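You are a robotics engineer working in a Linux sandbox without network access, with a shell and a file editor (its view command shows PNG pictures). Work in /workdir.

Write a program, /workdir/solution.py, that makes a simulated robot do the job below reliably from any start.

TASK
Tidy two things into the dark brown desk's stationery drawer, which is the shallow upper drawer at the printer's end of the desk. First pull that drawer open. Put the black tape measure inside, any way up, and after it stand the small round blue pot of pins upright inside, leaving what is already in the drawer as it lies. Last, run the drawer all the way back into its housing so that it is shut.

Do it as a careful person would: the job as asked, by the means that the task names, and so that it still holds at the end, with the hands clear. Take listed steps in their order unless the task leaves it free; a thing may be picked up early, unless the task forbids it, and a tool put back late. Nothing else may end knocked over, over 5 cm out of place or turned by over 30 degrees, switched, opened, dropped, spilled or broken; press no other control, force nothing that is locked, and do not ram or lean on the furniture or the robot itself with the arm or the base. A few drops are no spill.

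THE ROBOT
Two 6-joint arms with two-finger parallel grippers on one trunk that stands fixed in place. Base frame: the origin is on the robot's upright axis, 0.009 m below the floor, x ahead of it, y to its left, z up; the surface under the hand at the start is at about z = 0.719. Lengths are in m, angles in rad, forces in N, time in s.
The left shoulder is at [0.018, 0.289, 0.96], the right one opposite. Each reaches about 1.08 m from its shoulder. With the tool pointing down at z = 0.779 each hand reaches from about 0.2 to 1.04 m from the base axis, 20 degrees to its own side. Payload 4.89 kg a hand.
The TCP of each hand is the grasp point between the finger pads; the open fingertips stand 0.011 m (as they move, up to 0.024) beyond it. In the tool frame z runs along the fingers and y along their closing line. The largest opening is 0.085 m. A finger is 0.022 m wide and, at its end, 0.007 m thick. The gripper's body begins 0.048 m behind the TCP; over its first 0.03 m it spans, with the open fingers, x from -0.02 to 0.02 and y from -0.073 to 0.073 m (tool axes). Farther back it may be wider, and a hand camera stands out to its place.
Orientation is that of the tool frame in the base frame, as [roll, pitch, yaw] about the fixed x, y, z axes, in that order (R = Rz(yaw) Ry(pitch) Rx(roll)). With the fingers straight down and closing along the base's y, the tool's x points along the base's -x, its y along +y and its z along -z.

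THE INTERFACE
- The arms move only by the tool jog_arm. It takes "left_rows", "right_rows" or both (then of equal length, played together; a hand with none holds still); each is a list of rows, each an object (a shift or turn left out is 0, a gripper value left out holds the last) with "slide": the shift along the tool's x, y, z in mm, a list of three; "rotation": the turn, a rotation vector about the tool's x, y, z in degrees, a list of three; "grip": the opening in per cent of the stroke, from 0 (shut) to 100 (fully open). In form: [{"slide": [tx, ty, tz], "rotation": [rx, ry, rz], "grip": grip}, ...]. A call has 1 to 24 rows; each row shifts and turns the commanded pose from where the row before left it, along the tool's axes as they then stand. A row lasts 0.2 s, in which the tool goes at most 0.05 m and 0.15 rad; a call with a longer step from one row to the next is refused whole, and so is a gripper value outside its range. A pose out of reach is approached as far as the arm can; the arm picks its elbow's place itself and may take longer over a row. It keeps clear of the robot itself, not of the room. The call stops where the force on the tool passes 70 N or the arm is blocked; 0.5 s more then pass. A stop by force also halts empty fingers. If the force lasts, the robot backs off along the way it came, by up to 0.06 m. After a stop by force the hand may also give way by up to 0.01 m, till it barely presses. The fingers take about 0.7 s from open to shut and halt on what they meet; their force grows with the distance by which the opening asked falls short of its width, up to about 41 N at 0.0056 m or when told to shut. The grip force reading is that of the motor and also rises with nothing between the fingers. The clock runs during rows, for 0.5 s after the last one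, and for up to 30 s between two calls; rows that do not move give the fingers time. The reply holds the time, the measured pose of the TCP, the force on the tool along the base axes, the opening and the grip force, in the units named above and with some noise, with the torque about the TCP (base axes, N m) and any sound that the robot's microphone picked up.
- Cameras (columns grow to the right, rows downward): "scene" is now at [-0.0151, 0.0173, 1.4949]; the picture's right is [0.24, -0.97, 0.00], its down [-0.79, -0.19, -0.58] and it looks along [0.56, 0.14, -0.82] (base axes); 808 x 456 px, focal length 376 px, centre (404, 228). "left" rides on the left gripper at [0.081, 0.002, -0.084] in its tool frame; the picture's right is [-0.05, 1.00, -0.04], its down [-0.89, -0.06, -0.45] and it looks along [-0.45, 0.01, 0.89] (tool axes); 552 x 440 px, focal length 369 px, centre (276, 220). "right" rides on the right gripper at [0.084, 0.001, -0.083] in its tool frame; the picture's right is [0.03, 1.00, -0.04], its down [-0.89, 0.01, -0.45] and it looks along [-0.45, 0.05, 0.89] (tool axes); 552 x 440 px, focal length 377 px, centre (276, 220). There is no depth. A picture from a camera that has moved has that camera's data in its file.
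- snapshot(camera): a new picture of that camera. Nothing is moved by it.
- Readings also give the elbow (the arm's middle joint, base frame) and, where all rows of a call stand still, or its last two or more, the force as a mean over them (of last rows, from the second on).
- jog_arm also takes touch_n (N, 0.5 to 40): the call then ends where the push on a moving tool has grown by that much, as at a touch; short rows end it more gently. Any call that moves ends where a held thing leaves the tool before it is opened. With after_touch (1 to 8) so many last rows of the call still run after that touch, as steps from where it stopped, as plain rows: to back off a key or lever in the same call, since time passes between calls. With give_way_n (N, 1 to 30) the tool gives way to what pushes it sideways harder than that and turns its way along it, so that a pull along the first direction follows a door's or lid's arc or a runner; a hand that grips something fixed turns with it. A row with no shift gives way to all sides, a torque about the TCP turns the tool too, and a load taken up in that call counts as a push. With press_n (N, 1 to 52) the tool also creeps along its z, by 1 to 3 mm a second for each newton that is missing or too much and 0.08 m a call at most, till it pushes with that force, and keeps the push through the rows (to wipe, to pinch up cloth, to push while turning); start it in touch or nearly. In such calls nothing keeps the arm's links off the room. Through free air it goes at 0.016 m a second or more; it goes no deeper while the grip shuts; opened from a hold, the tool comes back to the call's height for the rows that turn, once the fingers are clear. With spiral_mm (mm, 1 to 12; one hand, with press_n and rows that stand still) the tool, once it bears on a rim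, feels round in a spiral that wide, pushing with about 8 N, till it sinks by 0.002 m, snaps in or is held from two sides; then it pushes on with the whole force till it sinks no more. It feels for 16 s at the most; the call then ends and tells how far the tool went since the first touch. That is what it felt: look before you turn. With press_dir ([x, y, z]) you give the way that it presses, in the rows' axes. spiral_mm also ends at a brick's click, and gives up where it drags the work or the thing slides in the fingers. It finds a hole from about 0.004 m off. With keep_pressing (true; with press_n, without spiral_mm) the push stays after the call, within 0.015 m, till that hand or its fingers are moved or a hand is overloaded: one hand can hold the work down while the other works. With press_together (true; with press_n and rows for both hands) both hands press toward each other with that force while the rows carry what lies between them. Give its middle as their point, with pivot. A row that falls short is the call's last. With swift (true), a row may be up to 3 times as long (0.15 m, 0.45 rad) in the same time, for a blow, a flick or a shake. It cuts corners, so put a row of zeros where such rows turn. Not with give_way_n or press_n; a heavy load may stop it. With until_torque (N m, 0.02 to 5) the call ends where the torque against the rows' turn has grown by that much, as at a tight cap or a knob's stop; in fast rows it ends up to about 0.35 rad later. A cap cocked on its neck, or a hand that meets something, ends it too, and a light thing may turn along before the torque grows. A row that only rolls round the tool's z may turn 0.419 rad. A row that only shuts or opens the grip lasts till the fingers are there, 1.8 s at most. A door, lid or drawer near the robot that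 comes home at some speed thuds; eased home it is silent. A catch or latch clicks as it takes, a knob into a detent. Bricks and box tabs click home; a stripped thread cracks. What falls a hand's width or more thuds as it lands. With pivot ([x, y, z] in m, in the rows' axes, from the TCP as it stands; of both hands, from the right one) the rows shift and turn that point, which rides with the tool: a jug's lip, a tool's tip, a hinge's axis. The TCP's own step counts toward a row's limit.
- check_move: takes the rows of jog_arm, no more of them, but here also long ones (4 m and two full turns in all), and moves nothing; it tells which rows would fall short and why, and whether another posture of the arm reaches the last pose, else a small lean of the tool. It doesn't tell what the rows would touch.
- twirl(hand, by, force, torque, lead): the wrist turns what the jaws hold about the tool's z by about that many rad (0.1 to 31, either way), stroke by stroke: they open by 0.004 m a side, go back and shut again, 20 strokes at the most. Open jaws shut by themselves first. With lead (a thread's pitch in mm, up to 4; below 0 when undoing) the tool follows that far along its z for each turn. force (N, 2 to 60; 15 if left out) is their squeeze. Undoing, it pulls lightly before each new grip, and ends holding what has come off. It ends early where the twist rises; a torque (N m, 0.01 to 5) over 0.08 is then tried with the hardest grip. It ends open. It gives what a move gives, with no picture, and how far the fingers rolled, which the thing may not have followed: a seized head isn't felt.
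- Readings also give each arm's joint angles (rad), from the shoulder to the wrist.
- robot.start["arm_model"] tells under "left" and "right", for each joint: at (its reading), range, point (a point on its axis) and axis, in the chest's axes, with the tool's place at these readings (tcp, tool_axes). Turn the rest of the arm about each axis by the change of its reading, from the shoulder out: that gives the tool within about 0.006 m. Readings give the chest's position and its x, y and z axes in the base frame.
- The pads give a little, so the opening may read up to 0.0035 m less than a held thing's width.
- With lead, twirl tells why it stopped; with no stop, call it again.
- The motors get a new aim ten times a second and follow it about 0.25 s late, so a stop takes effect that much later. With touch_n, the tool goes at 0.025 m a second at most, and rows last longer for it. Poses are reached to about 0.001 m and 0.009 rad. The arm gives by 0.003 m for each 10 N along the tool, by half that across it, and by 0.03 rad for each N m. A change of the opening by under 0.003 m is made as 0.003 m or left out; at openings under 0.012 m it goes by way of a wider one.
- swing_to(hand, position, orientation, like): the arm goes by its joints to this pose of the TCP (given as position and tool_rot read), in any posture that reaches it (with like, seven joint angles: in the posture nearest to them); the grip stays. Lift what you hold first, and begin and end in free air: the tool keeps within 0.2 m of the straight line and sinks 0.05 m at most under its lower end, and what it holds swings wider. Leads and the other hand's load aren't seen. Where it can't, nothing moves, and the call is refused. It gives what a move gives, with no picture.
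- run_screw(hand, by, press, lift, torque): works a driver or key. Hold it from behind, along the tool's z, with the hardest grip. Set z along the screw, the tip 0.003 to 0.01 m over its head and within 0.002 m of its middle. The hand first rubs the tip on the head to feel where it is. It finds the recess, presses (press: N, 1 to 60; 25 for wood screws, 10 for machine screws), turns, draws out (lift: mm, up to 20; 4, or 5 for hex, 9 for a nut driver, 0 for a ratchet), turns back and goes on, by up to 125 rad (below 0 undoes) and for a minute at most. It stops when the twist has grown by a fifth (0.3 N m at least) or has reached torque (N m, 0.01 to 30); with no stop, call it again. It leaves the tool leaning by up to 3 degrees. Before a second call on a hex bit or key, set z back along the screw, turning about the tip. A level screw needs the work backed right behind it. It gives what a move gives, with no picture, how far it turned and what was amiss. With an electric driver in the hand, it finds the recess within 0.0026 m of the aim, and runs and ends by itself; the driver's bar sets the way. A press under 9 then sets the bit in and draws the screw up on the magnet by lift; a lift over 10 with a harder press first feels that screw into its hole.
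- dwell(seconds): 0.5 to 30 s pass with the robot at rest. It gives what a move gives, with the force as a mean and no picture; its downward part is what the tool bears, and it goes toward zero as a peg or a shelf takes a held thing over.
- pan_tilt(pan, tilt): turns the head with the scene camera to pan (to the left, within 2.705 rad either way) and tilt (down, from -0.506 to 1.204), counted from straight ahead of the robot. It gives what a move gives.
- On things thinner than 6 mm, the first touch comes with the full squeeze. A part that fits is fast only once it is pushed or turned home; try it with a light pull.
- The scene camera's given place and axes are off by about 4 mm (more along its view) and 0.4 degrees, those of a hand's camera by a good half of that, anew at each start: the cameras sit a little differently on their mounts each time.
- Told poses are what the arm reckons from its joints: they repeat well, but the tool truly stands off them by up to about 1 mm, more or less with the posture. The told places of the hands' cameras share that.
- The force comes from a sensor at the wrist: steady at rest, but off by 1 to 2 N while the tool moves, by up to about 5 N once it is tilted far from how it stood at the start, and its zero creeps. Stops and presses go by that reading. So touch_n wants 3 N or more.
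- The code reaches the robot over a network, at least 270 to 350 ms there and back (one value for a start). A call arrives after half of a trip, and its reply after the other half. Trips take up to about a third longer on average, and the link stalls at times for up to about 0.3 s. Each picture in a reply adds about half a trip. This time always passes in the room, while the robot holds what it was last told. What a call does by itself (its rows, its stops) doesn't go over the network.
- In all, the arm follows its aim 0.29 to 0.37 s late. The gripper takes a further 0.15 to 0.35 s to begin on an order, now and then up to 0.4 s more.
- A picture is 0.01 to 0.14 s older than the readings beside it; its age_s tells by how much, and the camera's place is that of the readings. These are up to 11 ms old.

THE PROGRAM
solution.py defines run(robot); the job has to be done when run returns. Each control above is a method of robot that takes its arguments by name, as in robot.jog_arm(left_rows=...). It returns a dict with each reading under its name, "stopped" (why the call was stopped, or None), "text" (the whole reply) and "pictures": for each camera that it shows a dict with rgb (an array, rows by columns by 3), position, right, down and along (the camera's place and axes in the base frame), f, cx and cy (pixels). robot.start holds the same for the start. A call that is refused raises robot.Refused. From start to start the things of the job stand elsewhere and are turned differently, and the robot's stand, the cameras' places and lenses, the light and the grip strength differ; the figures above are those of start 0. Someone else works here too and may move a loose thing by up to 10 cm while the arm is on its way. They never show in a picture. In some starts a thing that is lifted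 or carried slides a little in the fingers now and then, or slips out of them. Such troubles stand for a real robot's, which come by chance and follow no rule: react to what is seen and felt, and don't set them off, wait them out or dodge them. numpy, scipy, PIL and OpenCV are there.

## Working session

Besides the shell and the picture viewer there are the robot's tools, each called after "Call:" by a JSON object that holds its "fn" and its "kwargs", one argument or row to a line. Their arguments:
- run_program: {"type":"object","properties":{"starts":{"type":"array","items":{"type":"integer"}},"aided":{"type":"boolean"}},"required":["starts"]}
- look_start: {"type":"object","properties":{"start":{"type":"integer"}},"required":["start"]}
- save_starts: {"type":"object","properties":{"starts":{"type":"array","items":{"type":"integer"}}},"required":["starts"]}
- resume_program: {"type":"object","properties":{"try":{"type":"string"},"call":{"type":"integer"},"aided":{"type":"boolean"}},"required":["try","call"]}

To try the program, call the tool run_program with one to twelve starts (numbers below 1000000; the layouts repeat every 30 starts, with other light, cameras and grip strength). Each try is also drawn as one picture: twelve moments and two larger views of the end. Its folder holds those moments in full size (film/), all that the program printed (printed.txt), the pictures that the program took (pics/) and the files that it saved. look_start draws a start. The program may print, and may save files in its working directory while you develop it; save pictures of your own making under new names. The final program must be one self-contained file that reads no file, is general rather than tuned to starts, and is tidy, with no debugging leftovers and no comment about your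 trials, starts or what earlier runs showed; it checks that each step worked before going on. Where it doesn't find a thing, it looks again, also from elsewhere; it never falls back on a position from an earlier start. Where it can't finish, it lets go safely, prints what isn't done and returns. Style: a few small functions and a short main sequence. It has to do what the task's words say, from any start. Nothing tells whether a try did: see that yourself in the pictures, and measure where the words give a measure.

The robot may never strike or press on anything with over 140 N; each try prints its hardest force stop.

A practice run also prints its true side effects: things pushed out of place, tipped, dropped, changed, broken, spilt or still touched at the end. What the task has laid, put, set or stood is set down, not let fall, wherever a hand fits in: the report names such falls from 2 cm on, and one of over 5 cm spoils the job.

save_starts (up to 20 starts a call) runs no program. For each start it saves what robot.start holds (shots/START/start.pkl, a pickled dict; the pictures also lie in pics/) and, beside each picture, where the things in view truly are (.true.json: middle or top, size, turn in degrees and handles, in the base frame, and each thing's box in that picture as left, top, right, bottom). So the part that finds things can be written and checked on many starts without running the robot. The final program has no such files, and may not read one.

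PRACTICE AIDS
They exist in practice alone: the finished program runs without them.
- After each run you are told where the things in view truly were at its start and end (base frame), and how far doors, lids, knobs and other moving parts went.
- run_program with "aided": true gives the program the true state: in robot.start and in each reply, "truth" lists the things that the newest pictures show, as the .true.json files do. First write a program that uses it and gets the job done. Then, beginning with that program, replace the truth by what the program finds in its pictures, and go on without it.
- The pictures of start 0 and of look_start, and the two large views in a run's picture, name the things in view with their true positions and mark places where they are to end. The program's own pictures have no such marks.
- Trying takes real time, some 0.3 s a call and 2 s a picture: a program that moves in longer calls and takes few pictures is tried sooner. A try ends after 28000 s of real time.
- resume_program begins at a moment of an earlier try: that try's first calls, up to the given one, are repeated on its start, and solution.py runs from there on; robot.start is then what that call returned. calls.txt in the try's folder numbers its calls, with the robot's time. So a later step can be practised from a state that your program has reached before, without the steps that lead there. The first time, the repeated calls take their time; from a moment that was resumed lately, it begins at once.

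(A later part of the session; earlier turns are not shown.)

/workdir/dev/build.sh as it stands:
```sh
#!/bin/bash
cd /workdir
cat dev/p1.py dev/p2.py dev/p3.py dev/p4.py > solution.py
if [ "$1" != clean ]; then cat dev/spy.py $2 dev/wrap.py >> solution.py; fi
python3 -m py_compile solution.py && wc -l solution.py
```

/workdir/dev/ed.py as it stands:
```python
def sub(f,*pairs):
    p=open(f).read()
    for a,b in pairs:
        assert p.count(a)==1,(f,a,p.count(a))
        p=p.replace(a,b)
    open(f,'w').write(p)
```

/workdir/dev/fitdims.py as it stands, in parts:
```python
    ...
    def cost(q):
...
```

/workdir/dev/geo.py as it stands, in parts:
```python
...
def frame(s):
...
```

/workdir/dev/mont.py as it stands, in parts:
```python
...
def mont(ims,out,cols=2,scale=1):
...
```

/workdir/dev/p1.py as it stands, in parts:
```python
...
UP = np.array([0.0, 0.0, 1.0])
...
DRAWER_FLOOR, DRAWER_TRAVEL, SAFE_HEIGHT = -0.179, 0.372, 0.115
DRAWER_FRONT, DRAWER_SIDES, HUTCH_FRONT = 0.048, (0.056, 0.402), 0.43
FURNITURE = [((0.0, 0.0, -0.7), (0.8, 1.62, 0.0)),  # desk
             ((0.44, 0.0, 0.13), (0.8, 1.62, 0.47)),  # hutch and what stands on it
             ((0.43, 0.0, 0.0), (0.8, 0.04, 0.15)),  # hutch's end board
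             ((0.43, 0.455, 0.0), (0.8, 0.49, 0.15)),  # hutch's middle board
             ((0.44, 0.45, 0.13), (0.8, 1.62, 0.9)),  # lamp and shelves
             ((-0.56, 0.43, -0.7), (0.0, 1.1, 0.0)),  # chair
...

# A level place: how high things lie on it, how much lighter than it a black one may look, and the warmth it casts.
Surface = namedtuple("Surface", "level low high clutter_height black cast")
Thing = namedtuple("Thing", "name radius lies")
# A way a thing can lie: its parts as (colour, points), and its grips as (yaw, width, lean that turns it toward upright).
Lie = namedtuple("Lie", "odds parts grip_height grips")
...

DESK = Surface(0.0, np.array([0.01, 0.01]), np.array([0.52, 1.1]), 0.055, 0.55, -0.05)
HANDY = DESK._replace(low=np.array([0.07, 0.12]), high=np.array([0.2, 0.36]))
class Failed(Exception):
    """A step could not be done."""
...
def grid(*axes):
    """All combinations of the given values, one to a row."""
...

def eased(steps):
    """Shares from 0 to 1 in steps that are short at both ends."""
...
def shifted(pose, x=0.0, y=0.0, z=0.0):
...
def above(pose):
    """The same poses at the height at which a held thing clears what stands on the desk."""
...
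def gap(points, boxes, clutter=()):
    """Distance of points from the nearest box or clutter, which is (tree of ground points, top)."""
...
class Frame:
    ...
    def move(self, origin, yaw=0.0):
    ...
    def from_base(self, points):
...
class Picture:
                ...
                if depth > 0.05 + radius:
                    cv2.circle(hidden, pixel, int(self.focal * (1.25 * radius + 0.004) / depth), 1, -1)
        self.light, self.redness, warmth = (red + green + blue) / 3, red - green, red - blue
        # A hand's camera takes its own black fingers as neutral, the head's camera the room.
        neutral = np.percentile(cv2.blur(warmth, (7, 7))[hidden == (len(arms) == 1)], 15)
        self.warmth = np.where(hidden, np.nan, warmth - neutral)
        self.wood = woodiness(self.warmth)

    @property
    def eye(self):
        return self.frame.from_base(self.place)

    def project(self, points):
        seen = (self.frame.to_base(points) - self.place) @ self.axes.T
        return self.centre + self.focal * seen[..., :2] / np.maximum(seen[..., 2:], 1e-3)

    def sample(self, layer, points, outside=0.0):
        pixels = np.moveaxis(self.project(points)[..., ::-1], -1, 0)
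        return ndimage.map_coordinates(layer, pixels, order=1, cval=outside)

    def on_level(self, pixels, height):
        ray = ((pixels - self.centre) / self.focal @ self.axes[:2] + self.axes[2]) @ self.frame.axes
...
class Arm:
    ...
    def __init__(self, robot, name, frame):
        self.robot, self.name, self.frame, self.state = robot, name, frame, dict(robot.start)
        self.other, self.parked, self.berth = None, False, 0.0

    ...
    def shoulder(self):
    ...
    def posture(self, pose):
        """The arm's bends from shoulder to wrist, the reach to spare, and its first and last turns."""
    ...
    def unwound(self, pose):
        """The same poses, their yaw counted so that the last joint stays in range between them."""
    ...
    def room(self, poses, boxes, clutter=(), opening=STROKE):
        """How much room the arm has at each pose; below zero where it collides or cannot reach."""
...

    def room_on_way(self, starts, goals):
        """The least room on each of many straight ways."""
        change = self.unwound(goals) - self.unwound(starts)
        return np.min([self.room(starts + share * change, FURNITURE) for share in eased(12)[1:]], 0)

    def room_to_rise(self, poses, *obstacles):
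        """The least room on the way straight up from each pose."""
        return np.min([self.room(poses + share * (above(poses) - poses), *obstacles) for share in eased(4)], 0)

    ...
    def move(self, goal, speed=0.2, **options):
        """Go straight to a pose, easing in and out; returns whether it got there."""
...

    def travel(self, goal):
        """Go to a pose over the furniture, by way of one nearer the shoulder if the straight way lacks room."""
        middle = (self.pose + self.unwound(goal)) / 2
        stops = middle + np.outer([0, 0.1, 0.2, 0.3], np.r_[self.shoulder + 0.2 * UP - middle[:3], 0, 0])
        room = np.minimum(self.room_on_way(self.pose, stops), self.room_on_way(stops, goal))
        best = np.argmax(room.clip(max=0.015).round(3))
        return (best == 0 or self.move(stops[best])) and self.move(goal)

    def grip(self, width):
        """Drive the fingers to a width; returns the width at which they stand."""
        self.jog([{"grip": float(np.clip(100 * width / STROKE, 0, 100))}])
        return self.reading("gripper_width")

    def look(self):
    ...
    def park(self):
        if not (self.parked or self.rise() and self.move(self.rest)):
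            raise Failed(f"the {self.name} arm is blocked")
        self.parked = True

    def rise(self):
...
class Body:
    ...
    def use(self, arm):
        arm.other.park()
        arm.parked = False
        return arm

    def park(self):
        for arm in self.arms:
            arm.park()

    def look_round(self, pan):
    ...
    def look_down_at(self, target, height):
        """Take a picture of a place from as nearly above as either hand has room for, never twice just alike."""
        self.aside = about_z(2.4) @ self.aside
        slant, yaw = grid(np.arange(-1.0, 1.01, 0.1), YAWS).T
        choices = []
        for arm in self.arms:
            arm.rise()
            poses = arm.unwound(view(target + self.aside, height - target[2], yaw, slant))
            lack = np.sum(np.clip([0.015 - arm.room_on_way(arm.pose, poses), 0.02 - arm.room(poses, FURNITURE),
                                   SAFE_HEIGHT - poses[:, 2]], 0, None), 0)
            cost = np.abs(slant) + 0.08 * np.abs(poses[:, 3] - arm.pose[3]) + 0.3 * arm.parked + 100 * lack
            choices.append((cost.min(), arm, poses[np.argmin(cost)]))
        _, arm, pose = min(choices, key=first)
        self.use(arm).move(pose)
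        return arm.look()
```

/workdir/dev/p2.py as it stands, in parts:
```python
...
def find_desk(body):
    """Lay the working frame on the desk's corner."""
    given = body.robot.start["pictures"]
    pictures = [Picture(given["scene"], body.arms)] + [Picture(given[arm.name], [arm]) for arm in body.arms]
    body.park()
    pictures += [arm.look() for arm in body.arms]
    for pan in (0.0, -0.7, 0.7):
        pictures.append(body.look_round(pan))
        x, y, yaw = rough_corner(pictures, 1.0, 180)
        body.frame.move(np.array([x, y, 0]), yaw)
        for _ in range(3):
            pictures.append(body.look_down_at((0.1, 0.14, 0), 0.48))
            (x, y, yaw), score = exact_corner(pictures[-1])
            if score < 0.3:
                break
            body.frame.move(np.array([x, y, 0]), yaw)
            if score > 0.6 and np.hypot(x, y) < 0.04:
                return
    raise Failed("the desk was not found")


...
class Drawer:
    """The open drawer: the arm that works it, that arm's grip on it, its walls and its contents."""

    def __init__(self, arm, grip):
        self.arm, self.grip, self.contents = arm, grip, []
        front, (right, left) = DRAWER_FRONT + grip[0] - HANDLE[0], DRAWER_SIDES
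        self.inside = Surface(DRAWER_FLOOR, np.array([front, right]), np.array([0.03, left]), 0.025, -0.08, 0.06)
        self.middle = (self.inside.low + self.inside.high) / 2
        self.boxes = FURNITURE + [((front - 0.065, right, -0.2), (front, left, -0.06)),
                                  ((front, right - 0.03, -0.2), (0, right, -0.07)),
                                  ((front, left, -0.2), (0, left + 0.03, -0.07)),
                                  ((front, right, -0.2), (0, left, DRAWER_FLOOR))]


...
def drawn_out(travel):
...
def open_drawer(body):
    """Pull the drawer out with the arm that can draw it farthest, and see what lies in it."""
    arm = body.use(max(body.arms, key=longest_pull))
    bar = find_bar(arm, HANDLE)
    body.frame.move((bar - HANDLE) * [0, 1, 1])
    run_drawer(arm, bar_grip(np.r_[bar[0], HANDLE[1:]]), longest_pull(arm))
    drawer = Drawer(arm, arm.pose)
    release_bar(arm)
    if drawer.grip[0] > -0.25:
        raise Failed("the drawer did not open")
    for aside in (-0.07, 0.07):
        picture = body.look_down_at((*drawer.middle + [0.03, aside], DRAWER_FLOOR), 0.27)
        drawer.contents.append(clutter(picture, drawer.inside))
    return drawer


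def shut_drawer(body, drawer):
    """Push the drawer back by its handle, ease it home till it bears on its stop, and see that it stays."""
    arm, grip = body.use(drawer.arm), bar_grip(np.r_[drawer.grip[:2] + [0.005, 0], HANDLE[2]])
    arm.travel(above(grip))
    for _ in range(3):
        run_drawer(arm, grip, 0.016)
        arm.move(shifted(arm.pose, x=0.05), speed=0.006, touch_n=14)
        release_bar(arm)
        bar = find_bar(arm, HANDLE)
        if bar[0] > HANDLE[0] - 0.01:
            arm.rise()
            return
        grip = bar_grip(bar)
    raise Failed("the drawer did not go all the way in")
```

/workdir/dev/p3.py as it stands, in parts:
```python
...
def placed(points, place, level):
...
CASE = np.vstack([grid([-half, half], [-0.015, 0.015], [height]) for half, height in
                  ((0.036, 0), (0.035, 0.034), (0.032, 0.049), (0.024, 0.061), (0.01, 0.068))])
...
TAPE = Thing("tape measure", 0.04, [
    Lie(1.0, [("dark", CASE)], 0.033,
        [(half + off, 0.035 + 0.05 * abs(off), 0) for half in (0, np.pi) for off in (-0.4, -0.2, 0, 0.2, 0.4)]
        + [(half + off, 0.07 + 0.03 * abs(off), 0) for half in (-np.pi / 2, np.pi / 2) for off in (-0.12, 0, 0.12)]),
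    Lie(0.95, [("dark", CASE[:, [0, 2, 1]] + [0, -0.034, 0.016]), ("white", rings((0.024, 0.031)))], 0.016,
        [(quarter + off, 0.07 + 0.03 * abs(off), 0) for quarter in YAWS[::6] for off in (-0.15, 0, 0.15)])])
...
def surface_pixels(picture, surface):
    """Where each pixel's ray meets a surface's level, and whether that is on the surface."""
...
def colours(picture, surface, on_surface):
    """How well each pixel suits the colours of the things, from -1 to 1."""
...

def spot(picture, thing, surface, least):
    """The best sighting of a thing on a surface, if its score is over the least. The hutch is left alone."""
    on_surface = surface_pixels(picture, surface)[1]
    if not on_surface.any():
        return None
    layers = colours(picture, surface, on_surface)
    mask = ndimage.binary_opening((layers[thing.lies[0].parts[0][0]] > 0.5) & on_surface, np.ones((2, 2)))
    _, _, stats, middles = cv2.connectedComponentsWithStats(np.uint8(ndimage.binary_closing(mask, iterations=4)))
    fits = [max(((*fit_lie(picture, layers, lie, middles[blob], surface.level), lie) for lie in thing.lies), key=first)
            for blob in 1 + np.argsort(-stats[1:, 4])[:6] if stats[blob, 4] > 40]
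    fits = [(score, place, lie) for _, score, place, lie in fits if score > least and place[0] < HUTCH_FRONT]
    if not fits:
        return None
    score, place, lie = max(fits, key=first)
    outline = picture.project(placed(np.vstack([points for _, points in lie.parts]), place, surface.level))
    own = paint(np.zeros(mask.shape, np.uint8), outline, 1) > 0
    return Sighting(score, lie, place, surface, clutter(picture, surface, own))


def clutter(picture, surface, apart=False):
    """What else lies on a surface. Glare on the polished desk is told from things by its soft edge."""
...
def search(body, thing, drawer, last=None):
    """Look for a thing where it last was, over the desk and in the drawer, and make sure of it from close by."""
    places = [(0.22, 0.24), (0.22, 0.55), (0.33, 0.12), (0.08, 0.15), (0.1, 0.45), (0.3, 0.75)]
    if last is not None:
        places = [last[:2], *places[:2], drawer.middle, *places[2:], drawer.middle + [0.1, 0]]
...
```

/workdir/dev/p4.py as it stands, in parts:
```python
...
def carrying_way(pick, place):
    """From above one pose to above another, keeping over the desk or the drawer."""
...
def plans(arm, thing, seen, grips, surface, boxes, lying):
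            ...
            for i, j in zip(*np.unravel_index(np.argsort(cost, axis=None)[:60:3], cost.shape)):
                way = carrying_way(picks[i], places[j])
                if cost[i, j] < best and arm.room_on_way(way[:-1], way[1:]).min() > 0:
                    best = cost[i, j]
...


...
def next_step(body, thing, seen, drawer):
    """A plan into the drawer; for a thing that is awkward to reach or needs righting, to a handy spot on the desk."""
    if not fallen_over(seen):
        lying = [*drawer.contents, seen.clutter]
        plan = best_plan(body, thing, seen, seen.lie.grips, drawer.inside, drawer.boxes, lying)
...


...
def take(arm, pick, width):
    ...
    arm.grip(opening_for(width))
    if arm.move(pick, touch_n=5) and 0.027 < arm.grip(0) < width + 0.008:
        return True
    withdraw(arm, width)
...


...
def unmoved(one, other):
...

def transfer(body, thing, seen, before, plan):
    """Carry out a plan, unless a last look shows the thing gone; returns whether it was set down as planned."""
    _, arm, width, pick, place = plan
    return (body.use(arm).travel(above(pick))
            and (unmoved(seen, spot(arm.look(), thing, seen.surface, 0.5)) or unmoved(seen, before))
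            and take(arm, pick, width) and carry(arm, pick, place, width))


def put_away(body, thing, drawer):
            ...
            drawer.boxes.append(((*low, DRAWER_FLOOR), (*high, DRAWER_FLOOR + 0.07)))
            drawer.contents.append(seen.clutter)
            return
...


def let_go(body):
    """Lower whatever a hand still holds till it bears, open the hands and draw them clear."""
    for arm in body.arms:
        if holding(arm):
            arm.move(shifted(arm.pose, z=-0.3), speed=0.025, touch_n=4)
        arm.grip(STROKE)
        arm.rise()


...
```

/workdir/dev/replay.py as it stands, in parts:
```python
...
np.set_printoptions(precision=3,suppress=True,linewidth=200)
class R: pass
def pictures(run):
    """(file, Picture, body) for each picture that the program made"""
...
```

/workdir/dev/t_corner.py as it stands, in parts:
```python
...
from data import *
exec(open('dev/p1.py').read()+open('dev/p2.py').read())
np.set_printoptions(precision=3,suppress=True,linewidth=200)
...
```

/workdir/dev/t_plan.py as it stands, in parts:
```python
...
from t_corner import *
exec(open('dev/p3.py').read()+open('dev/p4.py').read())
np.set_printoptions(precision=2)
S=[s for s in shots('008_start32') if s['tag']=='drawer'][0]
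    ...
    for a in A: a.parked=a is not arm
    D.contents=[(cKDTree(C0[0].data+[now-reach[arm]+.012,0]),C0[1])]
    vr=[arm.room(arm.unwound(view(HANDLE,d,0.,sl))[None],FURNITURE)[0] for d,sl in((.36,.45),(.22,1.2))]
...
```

View /tmp/m.png

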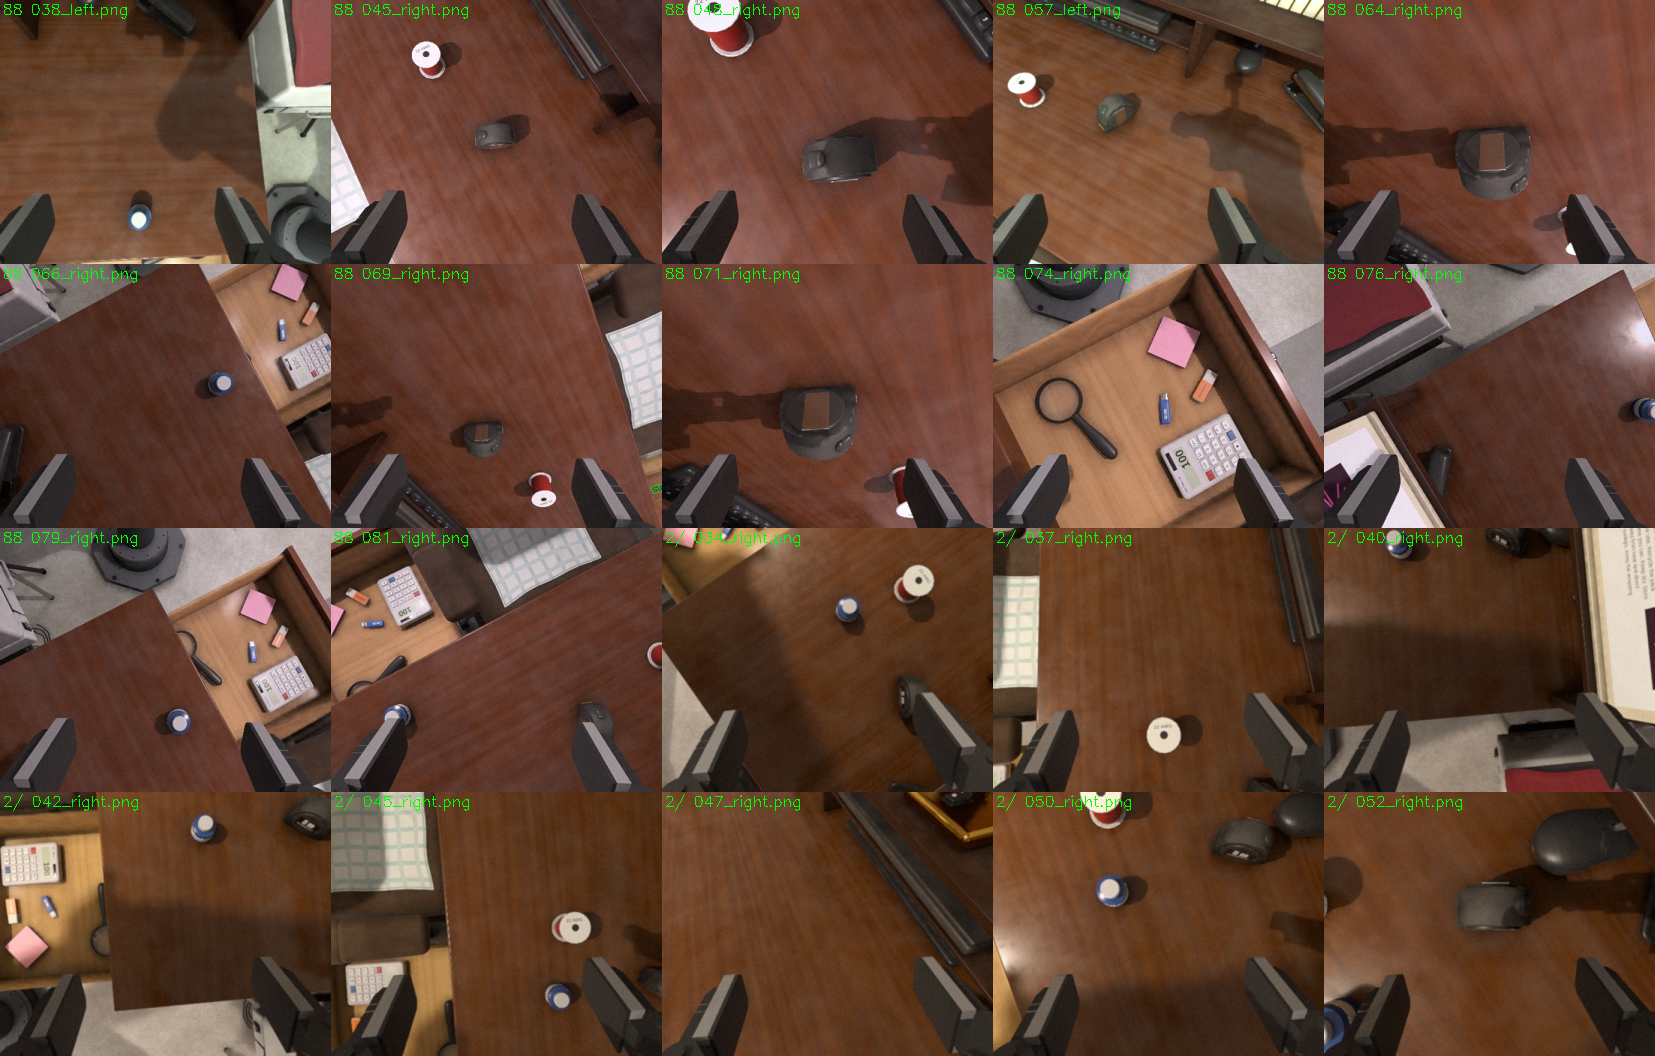

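```bash
cd /workdir && cat > /tmp/a.py <<'E'
import sys; sys.path.insert(0,'/workdir/dev')
from replay import *
P=list(pictures('035_start88')); ix={p[0].split('/')[-1][:3]:p for p in P}
D=Drawer(None,drawn_out(0.366))
print(list(ix))
for k in list(ix)[7:9]: D.contents.append(clutter(ix[k][1]()[0],D.inside))
pic,b=ix['048'][1](); seen=spot(pic,TAPE,DESK,.7); plan=next_step(b,TAPE,seen,D); print(plan)
self=plan.arm; goal=above(plan.pick); print(self.pose,goal)
middle = (self.pose + self.unwound(goal)) / 2
stops = middle + np.outer([0, 0.1, 0.2, 0.3], np.r_[self.shoulder + 0.2 * UP - middle[:3], 0, 0])
print(self.room_on_way(self.pose, stops), self.room_on_way(stops, goal))
for s in stops:
    for a,c in ((self.pose,s),(s,goal)):
        W=a+np.outer(eased(20),c-a); print(self.posture(W)[1], self.room(W,FURNITURE).min())
print(b.frame.from_base(np.array([1.0049, -0.3068, 0.8677])))
E
python3 /tmp/a.py
```

```text
['000', '004', '005', '007', '010', '016', '019', '031', '035', '038', '045', '048', '057', '064', '066', '069', '071', '074', '076', '079', '081', '084', '090', '092', '099', '101', '118', '123', '126', '142', '144', '146', '148', '151', '170', '172', '186', '188']
Plan(cost=np.float64(3.1816766564913155), arm=<replay.Arm object at 0x7f6ea4deaea0>, width=0.07360000000000001, pick=array([0.253, 0.549, 0.04 , 1.296, 0.5  ]), place=array([-0.127,  0.159, -0.139,  0.524,  0.5  ]))
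[ 0.224  0.529  0.144  4.191 -0.569] [0.253 0.549 0.115 1.296 0.5  ]
[-0.088 -0.015  0.013  0.012] [-0.086 -0.019 -0.019 -0.02 ]
[ 0.032  0.03   0.027  0.021  0.013  0.003 -0.009 -0.021 -0.033 -0.045 -0.057 -0.066 -0.074 -0.08  -0.084 -0.086 -0.086 -0.086 -0.085 -0.085 -0.085] -0.08841609779696757
[-0.085 -0.084 -0.083 -0.082 -0.079 -0.075 -0.069 -0.062 -0.053 -0.043 -0.033 -0.023 -0.013 -0.004  0.003  0.008  0.012  0.015  0.016  0.017  0.017] -0.08652654654194092
[ 0.032  0.031  0.029  0.026  0.023  0.018  0.012  0.006  0.    -0.005 -0.009 -0.012 -0.013 -0.012 -0.01  -0.006 -0.002  0.002  0.006  0.008  0.009] -0.015129956879643134
[0.009 0.009 0.008 0.007 0.006 0.005 0.005 0.007 0.009 0.012 0.015 0.018 0.021 0.023 0.024 0.024 0.022 0.021 0.019 0.018 0.017] -0.01919204463800739
[0.032 0.032 0.032 0.032 0.033 0.033 0.033 0.033 0.034 0.035 0.038 0.041 0.047 0.054 0.062 0.071 0.08  0.088 0.094 0.099 0.1  ] 0.012827112357515214
[0.1   0.099 0.097 0.093 0.088 0.083 0.078 0.073 0.069 0.066 0.063 0.059 0.055 0.05  0.045 0.039 0.033 0.027 0.022 0.018 0.017] -0.01949911048854902
[0.032 0.032 0.035 0.038 0.043 0.048 0.054 0.06  0.067 0.075 0.084 0.094 0.106 0.119 0.132 0.146 0.159 0.17  0.179 0.185 0.187] 0.012351908959791325
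[0.187 0.186 0.181 0.175 0.167 0.158 0.148 0.138 0.129 0.119 0.109 0.099 0.089 0.078 0.066 0.054 0.043 0.033 0.025 0.019 0.017] -0.01962987792622156
[0.231 0.492 0.151]
```

```bash
cd /workdir && pkill -f t_plan.py; cat > /tmp/e.py <<'E'
import sys,re; sys.path.insert(0,'dev')
from ed import sub
p=open('dev/p1.py').read()
def between(a,b): return p[p.index(a):p.index(b)]
sub('dev/p1.py',
(between('    def room_on_way','    def room_to_rise'),'''    def room_on_way(self, stops):
        """The least room on the straight lines through a row of poses."""
        stops = self.unwound(np.array(stops))
        return self.room(np.vstack(np.linspace(stops[:-1], stops[1:], 25)), FURNITURE).min()

'''),
(between('    def travel','    def grip'),'''    def route(self, goal):
        """The stops of a clear way to a pose, if there is one: straight, or turning nearer the shoulder."""
        start, goal = self.pose, self.unwound(goal)
        middle, ways = (start + goal) / 2, [[goal]]
        for share in (0.1, 0.2, 0.3, 0.45):
            place = middle[:3] + share * (self.shoulder + 0.2 * UP - middle[:3])
            unturned, half_turned, turned = (np.r_[place, pose[3:]] for pose in (start, middle, goal))
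            ways += [[half_turned, goal], [unturned, turned, goal]]
        at_ends = self.room(np.array([start, goal]), FURNITURE).min() - 0.002
        return next((way for wanted in (0.015, 0.002) for way in [*ways, [self.rest, goal]]
                     if self.room_on_way([start, *way]) > min(wanted, at_ends)), None)

    def travel(self, goal):
        """Go to a pose over the furniture; returns whether it got there."""
        way = self.route(goal)
        return bool(way) and all(map(self.move, way))

'''),
('''        self.other, self.parked, self.berth = None, False, 0.0''','''        self.other, self.berth = None, 0.0'''),
('''    @property
    def blocked''','''    @property
    def parked(self):
        return np.linalg.norm((self.pose - self.rest)[:3]) < 0.02

    @property
    def blocked'''),
('''self.rise() and self.move(self.rest)):
            raise Failed(f"the {self.name} arm is blocked")
        self.parked = True
''','''self.rise() and self.travel(self.rest)):
            raise Failed(f"the {self.name} arm is blocked")
'''),
('''        arm.parked = False
        return arm

    def park(self):
        for arm in self.arms:
            arm.park()
''','''        return arm
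'''),
(p[p.index('            lack = np.sum'):],'''            lack = np.clip([0.02 - arm.room(poses, FURNITURE), SAFE_HEIGHT - poses[:, 2]], 0, None).sum(0)
            costs = np.abs(slant) + 0.08 * np.abs(poses[:, 3] - arm.pose[3]) + 0.3 * arm.parked + 100 * lack
            choices += [(cost, arm, pose) for cost, pose in zip(costs, poses)]
        for _, arm, pose in sorted(choices, key=first)[:60]:
            if arm.route(pose):
                self.use(arm).travel(pose)
                return arm.look()
        raise Failed("neither hand has room to move")


'''))
sub('dev/p2.py',
('''    body.park()
    pictures += [arm.look() for arm in body.arms]
''','''    for arm in body.arms:
        arm.move(arm.rest)
    pictures += [arm.look() for arm in body.arms]
'''),
('''    arm.travel(above(grip))
''','''    if not arm.travel(above(grip)):
        raise Failed("the drawer's handle could not be reached")
'''))
sub('dev/p3.py',
('JAR = [','CLIP = grid([-0.012, 0.012], [0.016], [0.015, 0.055])\nJAR = ['),
('Lie(1.0, [("dark", CASE)], 0.033,','Lie(1.0, [("dark", CASE), ("label", CLIP), ("label", CLIP * [1, -1, 1])], 0.033,'),
('places = [(0.22, 0.24), (0.22, 0.55), (0.33, 0.12), (0.08, 0.15), (0.1, 0.45), (0.3, 0.75)]','places = [(0.22, 0.24), (0.22, 0.52), (0.33, 0.34), (0.31, 0.1), (0.08, 0.14), (0.09, 0.42), (0.3, 0.72), (0.12, 0.9)]'))
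sub('dev/p4.py',
('''                way = carrying_way(picks[i], places[j])
                if cost[i, j] < best and arm.room_on_way(way[:-1], way[1:]).min() > 0:''','''                if cost[i, j] < best and arm.room_on_way(carrying_way(picks[i], places[j])) > 0:'''))
E
python3 /tmp/e.py; sed -i 's/^class R: pass/Arm.parked=False\nclass R: pass/' dev/replay.py; sed -i 's/^np.set_printoptions(precision=2)/Arm.parked=False; np.set_printoptions(precision=2)/' dev/t_plan.py;  time python3 dev/t_all.py 035_start88 035_start2 024_start17 033_start88 2>&1 | cut -c1-170 | grep -v " 103 "
```

```text
WEAK 024_start17/pics/070_right.png tape desk True 90 look_dow 0.78 [-5. -9.] -42 0 [0.32 0.41]
FALSE 033_start88/pics/035_left.png tape drawer False 1 look_dow 0.7 [-283. -421.] 38 0 [-0.03  0.13]
WEAK 035_start2/pics/040_right.png pot  desk True 0 look_dow 0.78 [-2.  8.] -6 0 [0.19 0.33]
WEAK 035_start2/pics/042_right.png tape desk True 1 look_dow 0.55 [9. 6.] 6 0 [0.39 0.33]
WEAK 035_start2/pics/141_right.png tape drawer True 1 transfer 0.6 [-7. -3.] 12 0 [-0.11  0.2 ]
WEAK 035_start2/pics/156_right.png pot  desk True 90 look_dow 0.85 [-8. -1.] -90 1 [0.09 0.15]
WEAK 035_start2/pics/159_right.png tape drawer True 1 transfer 0.73 [-12.   1.] 0 0 [-0.12  0.21]
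WEAK 035_start2/pics/195_right.png tape drawer True 1 look_dow 0.54 [-0. -5.] 5 0 [-0.11  0.2 ]
WEAK 035_start2/pics/197_right.png tape drawer True 1 look_dow 0.59 [-3. -4.] -7 0 [-0.11  0.2 ]
WEAK 035_start23/pics/083_right.png pot  desk True 0 transfer 0.69 [-3.  0.] -87 0 [0.26 0.42]
FALSE 035_start88/pics/035_left.png tape drawer False 1 look_dow 0.71 [-282. -422.] 40 0 [-0.02  0.13]
FALSE 035_start88/pics/170_left.png tape drawer False 90 look_dow 0.7 [104. -32.] 22 0 [-0.02  0.13]
('desk', 'pot ', 'lying') 8 [0.85  0.85  0.89  0.906 0.92 ] [6.193 7.368 8.062]
('desk', 'pot ', 'up') 36 [0.69  0.83  0.88  0.935 0.94 ] [3.081 5.    8.246]
('desk', 'tape', 'FALSE') 12 [0.31  0.372 0.415 0.5   0.5  ] 
('desk', 'tape', 'lying') 8 [0.78  0.808 0.825 0.856 0.87 ] [ 3.643  6.219 10.296]
('desk', 'tape', 'up') 25 [0.55  0.754 0.83  0.926 0.94 ] [ 3.     5.231 10.817]
('drawer', 'pot ', 'FALSE') 23 [0.4   0.412 0.46  0.47  0.47 ] 
('drawer', 'pot ', 'lying') 22 [0.83 0.85 0.85 0.86 0.86] [4. 4. 5.]
('drawer', 'pot ', 'up') 6 [0.85 0.85 0.87 0.9  0.91] [4.298 4.736 5.   ]
('drawer', 'tape', 'FALSE') 13 [0.46  0.462 0.5   0.7   0.71 ] 
('drawer', 'tape', 'lying') 4 [0.8   0.803 0.83  0.871 0.88 ] [5.193 5.575 5.657]
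('drawer', 'tape', 'up') 34 [0.54 0.73 0.87 0.89 0.91] [ 3.081  5.069 12.042]
real	1m34.216s
user	2m35.565s
sys	0m1.970s
```

```bash
cd /workdir && cat > /tmp/a.py <<'E'
import sys; sys.path.insert(0,'/workdir/dev')
from replay import *
ims=[]
for run,n in (('035_start88','035'),('035_start88','170'),('027_start4','176')):
    ix={p[0].split('/')[-1][:3]:p for p in pictures(run)}
    sf=Drawer(None,drawn_out(0.366)).inside; p,b=ix[n][1](); th=TAPE
    on=surface_pixels(p,sf)[1]; L=colours(p,sf,on)['dark']
    l=cv2.cvtColor(np.uint8(127+127*L),cv2.COLOR_GRAY2BGR); r=spot(p,th,sf,.2); print(r.score)
    for _,pts in r.lie.parts: cv2.polylines(l,[cv2.convexHull(np.int32(p.project(placed(pts,r.place,sf.level))))],True,(0,0,255))
    ims.append(np.vstack([cv2.imread(ix[n][0]),l]))
mont(ims,'/tmp/m.png',3)
E
python3 /tmp/a.py
```

```text
0.7097392087516661
0.7008969052400578
0.6551933047039057
```

View /tmp/m.png

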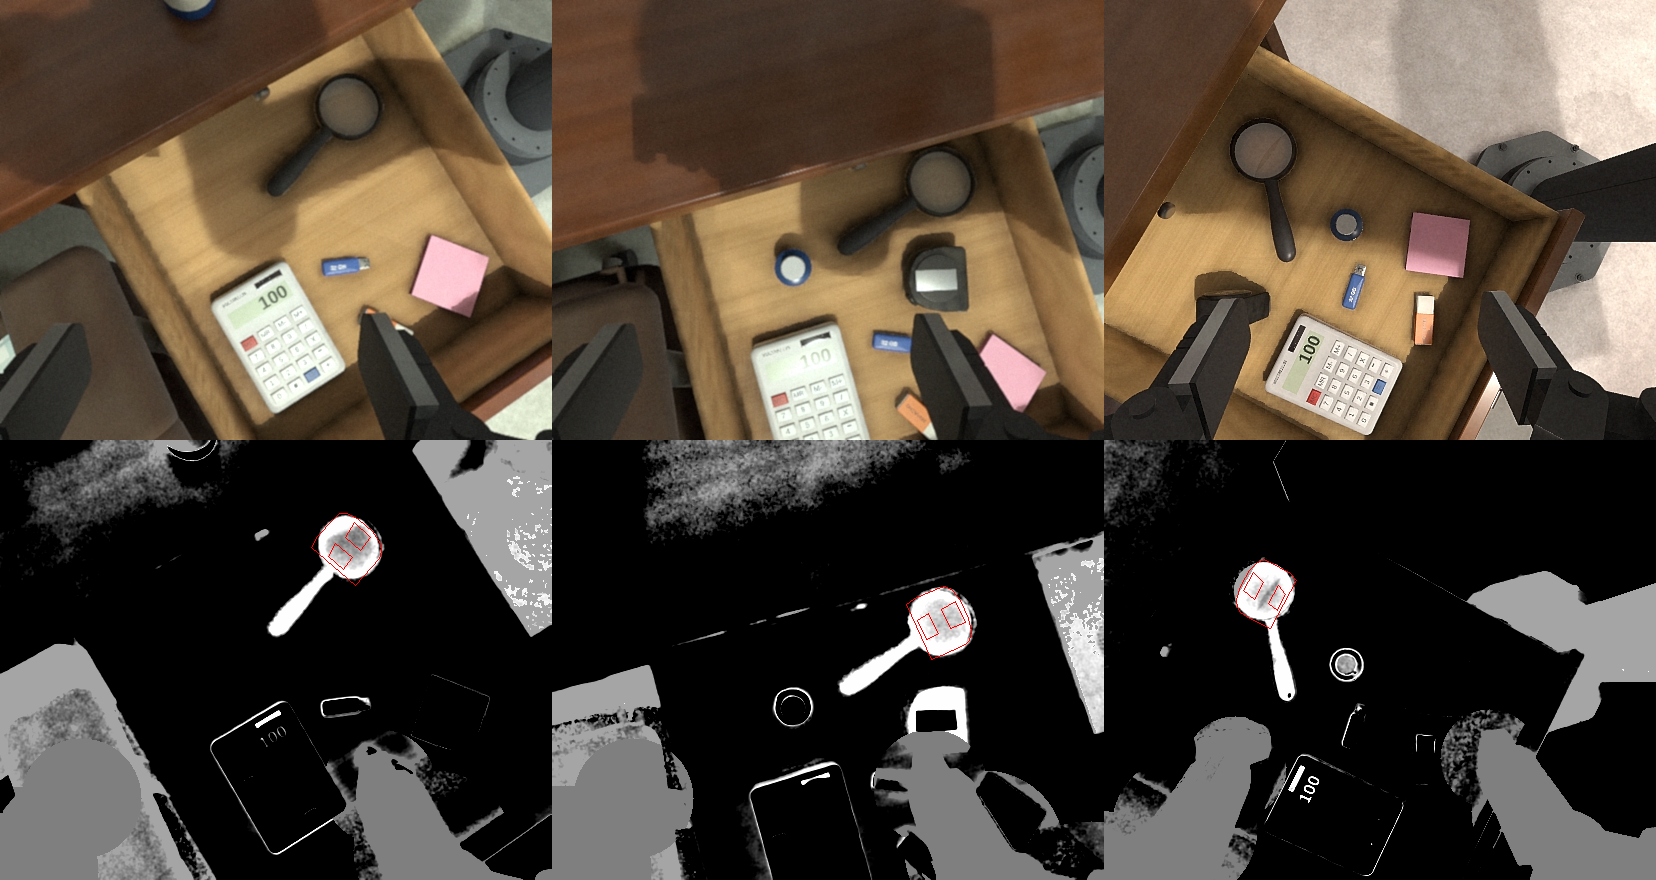

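```bash
cd /workdir && cat > /tmp/e.py <<'E'
import sys,re; sys.path.insert(0,'dev')
from ed import sub
sub('dev/p1.py',
('''# A level place: how high things lie on it, how much lighter than it a black one may look, and the warmth it casts.
Surface = namedtuple("Surface", "level low high clutter_height black cast")
''','''# A level place: how high things lie on it, how much lighter than it a black one may look,
# the warmth that it casts on them, and what is known to lie there.
Surface = namedtuple("Surface", "level low high clutter_height black cast contents")
'''),
('0.055, 0.55, -0.05)','0.055, 0.55, -0.05, ())'))
sub('dev/p2.py',
('self.arm, self.grip, self.contents = arm, grip, []','self.arm, self.grip = arm, grip'),
('''        self.inside = Surface(DRAWER_FLOOR, np.array([front, right]), np.array([0.03, left]), 0.025, -0.08, 0.06)
        self.middle = (self.inside.low + self.inside.high) / 2
''','''        low, high = np.array([front, right]), np.array([0.03, left])
        self.inside, self.middle = Surface(DRAWER_FLOOR, low, high, 0.025, -0.08, 0.06, []), (low + high) / 2
'''),
("its walls and its contents","its inside and its walls"),
('drawer.contents.append(clutter','drawer.inside.contents.append(clutter'))
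sub('dev/p3.py',
('''    fits = [(score, place, lie) for _, score, place, lie in fits if score > least and place[0] < HUTCH_FRONT]
    if not fits:
        return None
    score, place, lie = max(fits, key=first)
''','''    fits = [(score - doubt(place, surface), place, lie) for _, score, place, lie in fits]
    score, place, lie = max(fits, key=first, default=(0, None, None))
    if score < least:
        return None
'''),
('''def spot(picture, thing, surface, least):
    """The best sighting of a thing on a surface, if its score is over the least. The hutch is left alone."""''',
'''def doubt(place, surface):
    """What a sighting's score loses for lying in the hutch, or where something else is known to lie."""
    return 1.0 * (place[0] > HUTCH_FRONT) + 0.15 * (gap(np.r_[place[:2], surface.level], [], surface.contents) < 0.004)


def spot(picture, thing, surface, least):
    """The best sighting of a thing on a surface, if its score is over the least."""'''))
sub('dev/p4.py',('[*drawer.contents, seen.clutter]','[*drawer.inside.contents, seen.clutter]'),('drawer.contents.append(seen','drawer.inside.contents.append(seen'))
sub('dev/t_plan.py',('    D.contents=[','    D.contents=D.inside.contents; D.contents[:]=['))
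E
python3 /tmp/e.py; cat > /tmp/a.py <<'E'
import sys; sys.path.insert(0,'/workdir/dev')
from replay import *
for run,c,ns in (('035_start88',('031','035'),('035','170','146','148')),('027_start4',('029','032'),('176','082'))):
    ix={p[0].split('/')[-1][:3]:p for p in pictures(run)}
    sf=Drawer(None,drawn_out(0.366)).inside
    for k in c: sf.contents.append(clutter(ix[k][1]()[0],sf))
    for n in ns:
        r=spot(ix[n][1]()[0],TAPE,sf,.2); print(run,n,r and (r.score,r.place))
E
python3 /tmp/a.py; dev/build.sh spy; (python3 -u dev/t_plan.py > /tmp/plans.txt 2>&1 &) ; sed -n '/41\./,/ 9[0-9]\./p' runs/035_start93/log.txt | grep -v snap | head -40 | cut -c1-150
```

```text
035_start88 035 (np.float64(0.559739208751666), array([-0.024,  0.13 ,  3.439]))
035_start88 170 (np.float64(0.6238978575898088), array([-0.125,  0.167,  6.068]))
035_start88 146 (np.float64(0.31329862753635757), array([-0.018,  0.265,  0.276]))
035_start88 148 (np.float64(0.5774431994928051), array([-0.132,  0.168,  6.087]))
027_start4 176 (np.float64(0.5051933047039057), array([-0.013,  0.129,  1.606]))
027_start4 082 (np.float64(0.8671233947414503), array([-0.069,  0.309,  0.5  ]))
969 solution.py
```

```bash
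cd /workdir && grep "run_drawer\|## bar" runs/035_start93/log.txt | grep -v snap | cut -c1-130; grep "move<run_drawer\|grip<take_bar" runs/024_start93/log.txt runs/018_start93/log.txt| cut -c1-160
```

```text
## bar [ -0.064 -11.349   1.766] 0.83
  43.2 r move<take_bar<run_drawer 4 p[0.6521, 0.2728, 0.6294] F[-1.0, 1.5, 0.0] w0.0851 g0.1   
  45.2 r move<take_bar<run_drawer 2 p[0.6671, 0.2715, 0.6047] F[-1.1, 1.2, 0.1] w0.0851 g0.0   
  47.5 r grip<take_bar<run_drawer 1 p[0.6662, 0.2771, 0.6079] F[-2.7, 16.3, 2.1] w0.0695 g20.5   
  51.2 r move<run_drawer<open_drawer 22 p[0.4592, 0.2999, 0.6116] F[-0.6, 0.6, 0.1] w0.0319 g2.0 stopped in row 15 (right hand): t
  53.2 r grip<release_bar<run_drawer 1 p[0.4586, 0.3004, 0.6121] F[-0.4, 0.5, 0.0] w0.0851 g0.0   
  54.5 r move<release_bar<run_drawer 2 p[0.4466, 0.3017, 0.6469] F[-0.3, 0.7, 0.1] w0.0851 g0.0   
  56.2 r move<find_bar<run_drawer 4 p[0.431, 0.2969, 0.7326] F[-0.3, 0.4, 0.0] w0.0851 g0.1   
## bar [-184.587    0.175    0.   ] 0.85
  58.6 r move<take_bar<run_drawer 5 p[0.4692, 0.2932, 0.6298] F[-0.5, 0.2, 0.5] w0.0851 g0.0   
  60.8 r move<take_bar<run_drawer 2 p[0.4832, 0.2922, 0.6047] F[-0.6, 0.6, 0.5] w0.0851 g0.1   
  63.1 r grip<take_bar<run_drawer 1 p[0.4829, 0.2976, 0.6082] F[-0.8, 16.9, 1.5] w0.0695 g20.5   
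  66.0 r move<run_drawer<open_drawer 10 p[0.3384, 0.3168, 0.6096] F[-0.2, -0.3, -0.1] w0.0293 g2.1 stopped in row 10 (right hand):
  68.1 r grip<release_bar<run_drawer 1 p[0.3388, 0.3171, 0.6096] F[-0.6, 0.2, -0.1] w0.0851 g0.1   
  69.4 r move<release_bar<run_drawer 2 p[0.3265, 0.3182, 0.6446] F[0.2, 0.3, 0.0] w0.0851 g0.1   
  70.9 r move<find_bar<run_drawer 4 p[0.3137, 0.3115, 0.7153] F[-0.4, 0.3, 0.1] w0.0851 g0.0  ['stopped right hand out of reach, a
## bar [-309.057    0.128    0.   ] 0.85
  73.1 r move<take_bar<run_drawer 4 p[0.3445, 0.3066, 0.6296] F[-0.3, 0.2, 0.3] w0.0851 g0.1   
  75.2 r move<take_bar<run_drawer 2 p[0.3607, 0.3057, 0.6048] F[-0.3, 0.3, 0.0] w0.0851 g0.0   
  77.5 r grip<take_bar<run_drawer 1 p[0.3614, 0.3111, 0.6081] F[1.6, 15.3, 2.6] w0.0695 g20.8   
  79.0 r move<run_drawer<open_drawer 3 p[0.3348, 0.3146, 0.6083] F[15.7, -2.6, 4.5] w0.0695 g20.7   
  256.1 r move<take_bar<run_drawer 8 p[0.3249, 0.3158, 0.6296] F[-0.1, 0.2, 0.0] w0.0851 g0.2   
  258.2 r move<take_bar<run_drawer 2 p[0.3393, 0.314, 0.6044] F[-0.5, 0.2, 0.3] w0.0851 g0.0   
  260.3 r grip<take_bar<run_drawer 1 p[0.3386, 0.3137, 0.6048] F[-0.1, 0.5, 0.1] w0.0695 g21.1   
  265.3 r move<run_drawer<shut_drawer 20 p[0.646, 0.2794, 0.6019] F[-18.1, -4.3, -0.9] w0.0688 g19.5   
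## bar [ 0.112  0.932 -0.032] 0.8
runs/024_start93/log.txt:  47.3 r grip<take_bar<run_drawer 1 p[0.6669, 0.2772, 0.6089] F[0.1, 16.2, 2.7] w0.0695 g21.1   
runs/024_start93/log.txt:  52.6 r move<run_drawer<open_drawer 22 p[0.3365, 0.314, 0.6132] F[15.5, 1.7, -2.6] w0.0695 g20.2   
runs/024_start93/log.txt:  208.4 r grip<take_bar<run_drawer 1 p[0.3399, 0.3136, 0.6051] F[-0.1, 0.8, 0.9] w0.0695 g21.2   
runs/024_start93/log.txt:  213.3 r move<run_drawer<shut_drawer 20 p[0.6452, 0.2799, 0.6028] F[-17.3, -0.9, -0.5] w0.0695 g20.7   
runs/018_start93/log.txt:  47.5 r grip<take_bar<run_drawer 1 p[0.6666, 0.2772, 0.6087] F[1.5, 17.0, 1.7] w0.0695 g20.7   
runs/018_start93/log.txt:  52.4 r move<run_drawer<open_drawer 20 p[0.372, 0.3102, 0.6108] F[15.2, -0.8, -5.3] w0.0695 g20.9   
```

```bash
cd /workdir && cat > /tmp/e.py <<'E'
import sys,re; sys.path.insert(0,'dev')
from ed import sub
sub('dev/p1.py',
('def grip(self, width):','def grip(self, width, **options):'),
('0, 100))}])\n','0, 100))}], **options)\n'))
sub('dev/p2.py',('            arm.grip(0)\n','            arm.grip(0, give_way_n=4)\n'))
sub('dev/p4.py',
('''    _, arm, width, pick, place = plan
    return (body.use(arm).travel(above(pick))
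            and (unmoved(seen, spot(arm.look(), thing, seen.surface, 0.5)) or unmoved(seen, before))
''','''    _, arm, width, pick, place = plan
    if again:
        pick = shifted(pick, *body.aside / 5)
    return (body.use(arm).travel(above(pick))
            and (again or unmoved(seen, spot(arm.look(), thing, seen.surface, 0.5)))
'''),
('def transfer(body, thing, seen, before, plan):','def transfer(body, thing, seen, plan, again):'),
('''    """Carry out a plan, unless a last look shows the thing gone; returns whether it was set down as planned."""''',
'''    """Carry out a plan, unless a last look shows the thing gone; returns whether it was set down as planned.

    On going for a thing again at the same place, the hand aims a little differently.
    """'''),
('transfer(body, thing, seen, before, plan)\n','transfer(body, thing, seen, plan, again=unmoved(seen, before))\n'))
E
python3 /tmp/e.py; dev/build.sh spy
```

```text
974 solution.py
```

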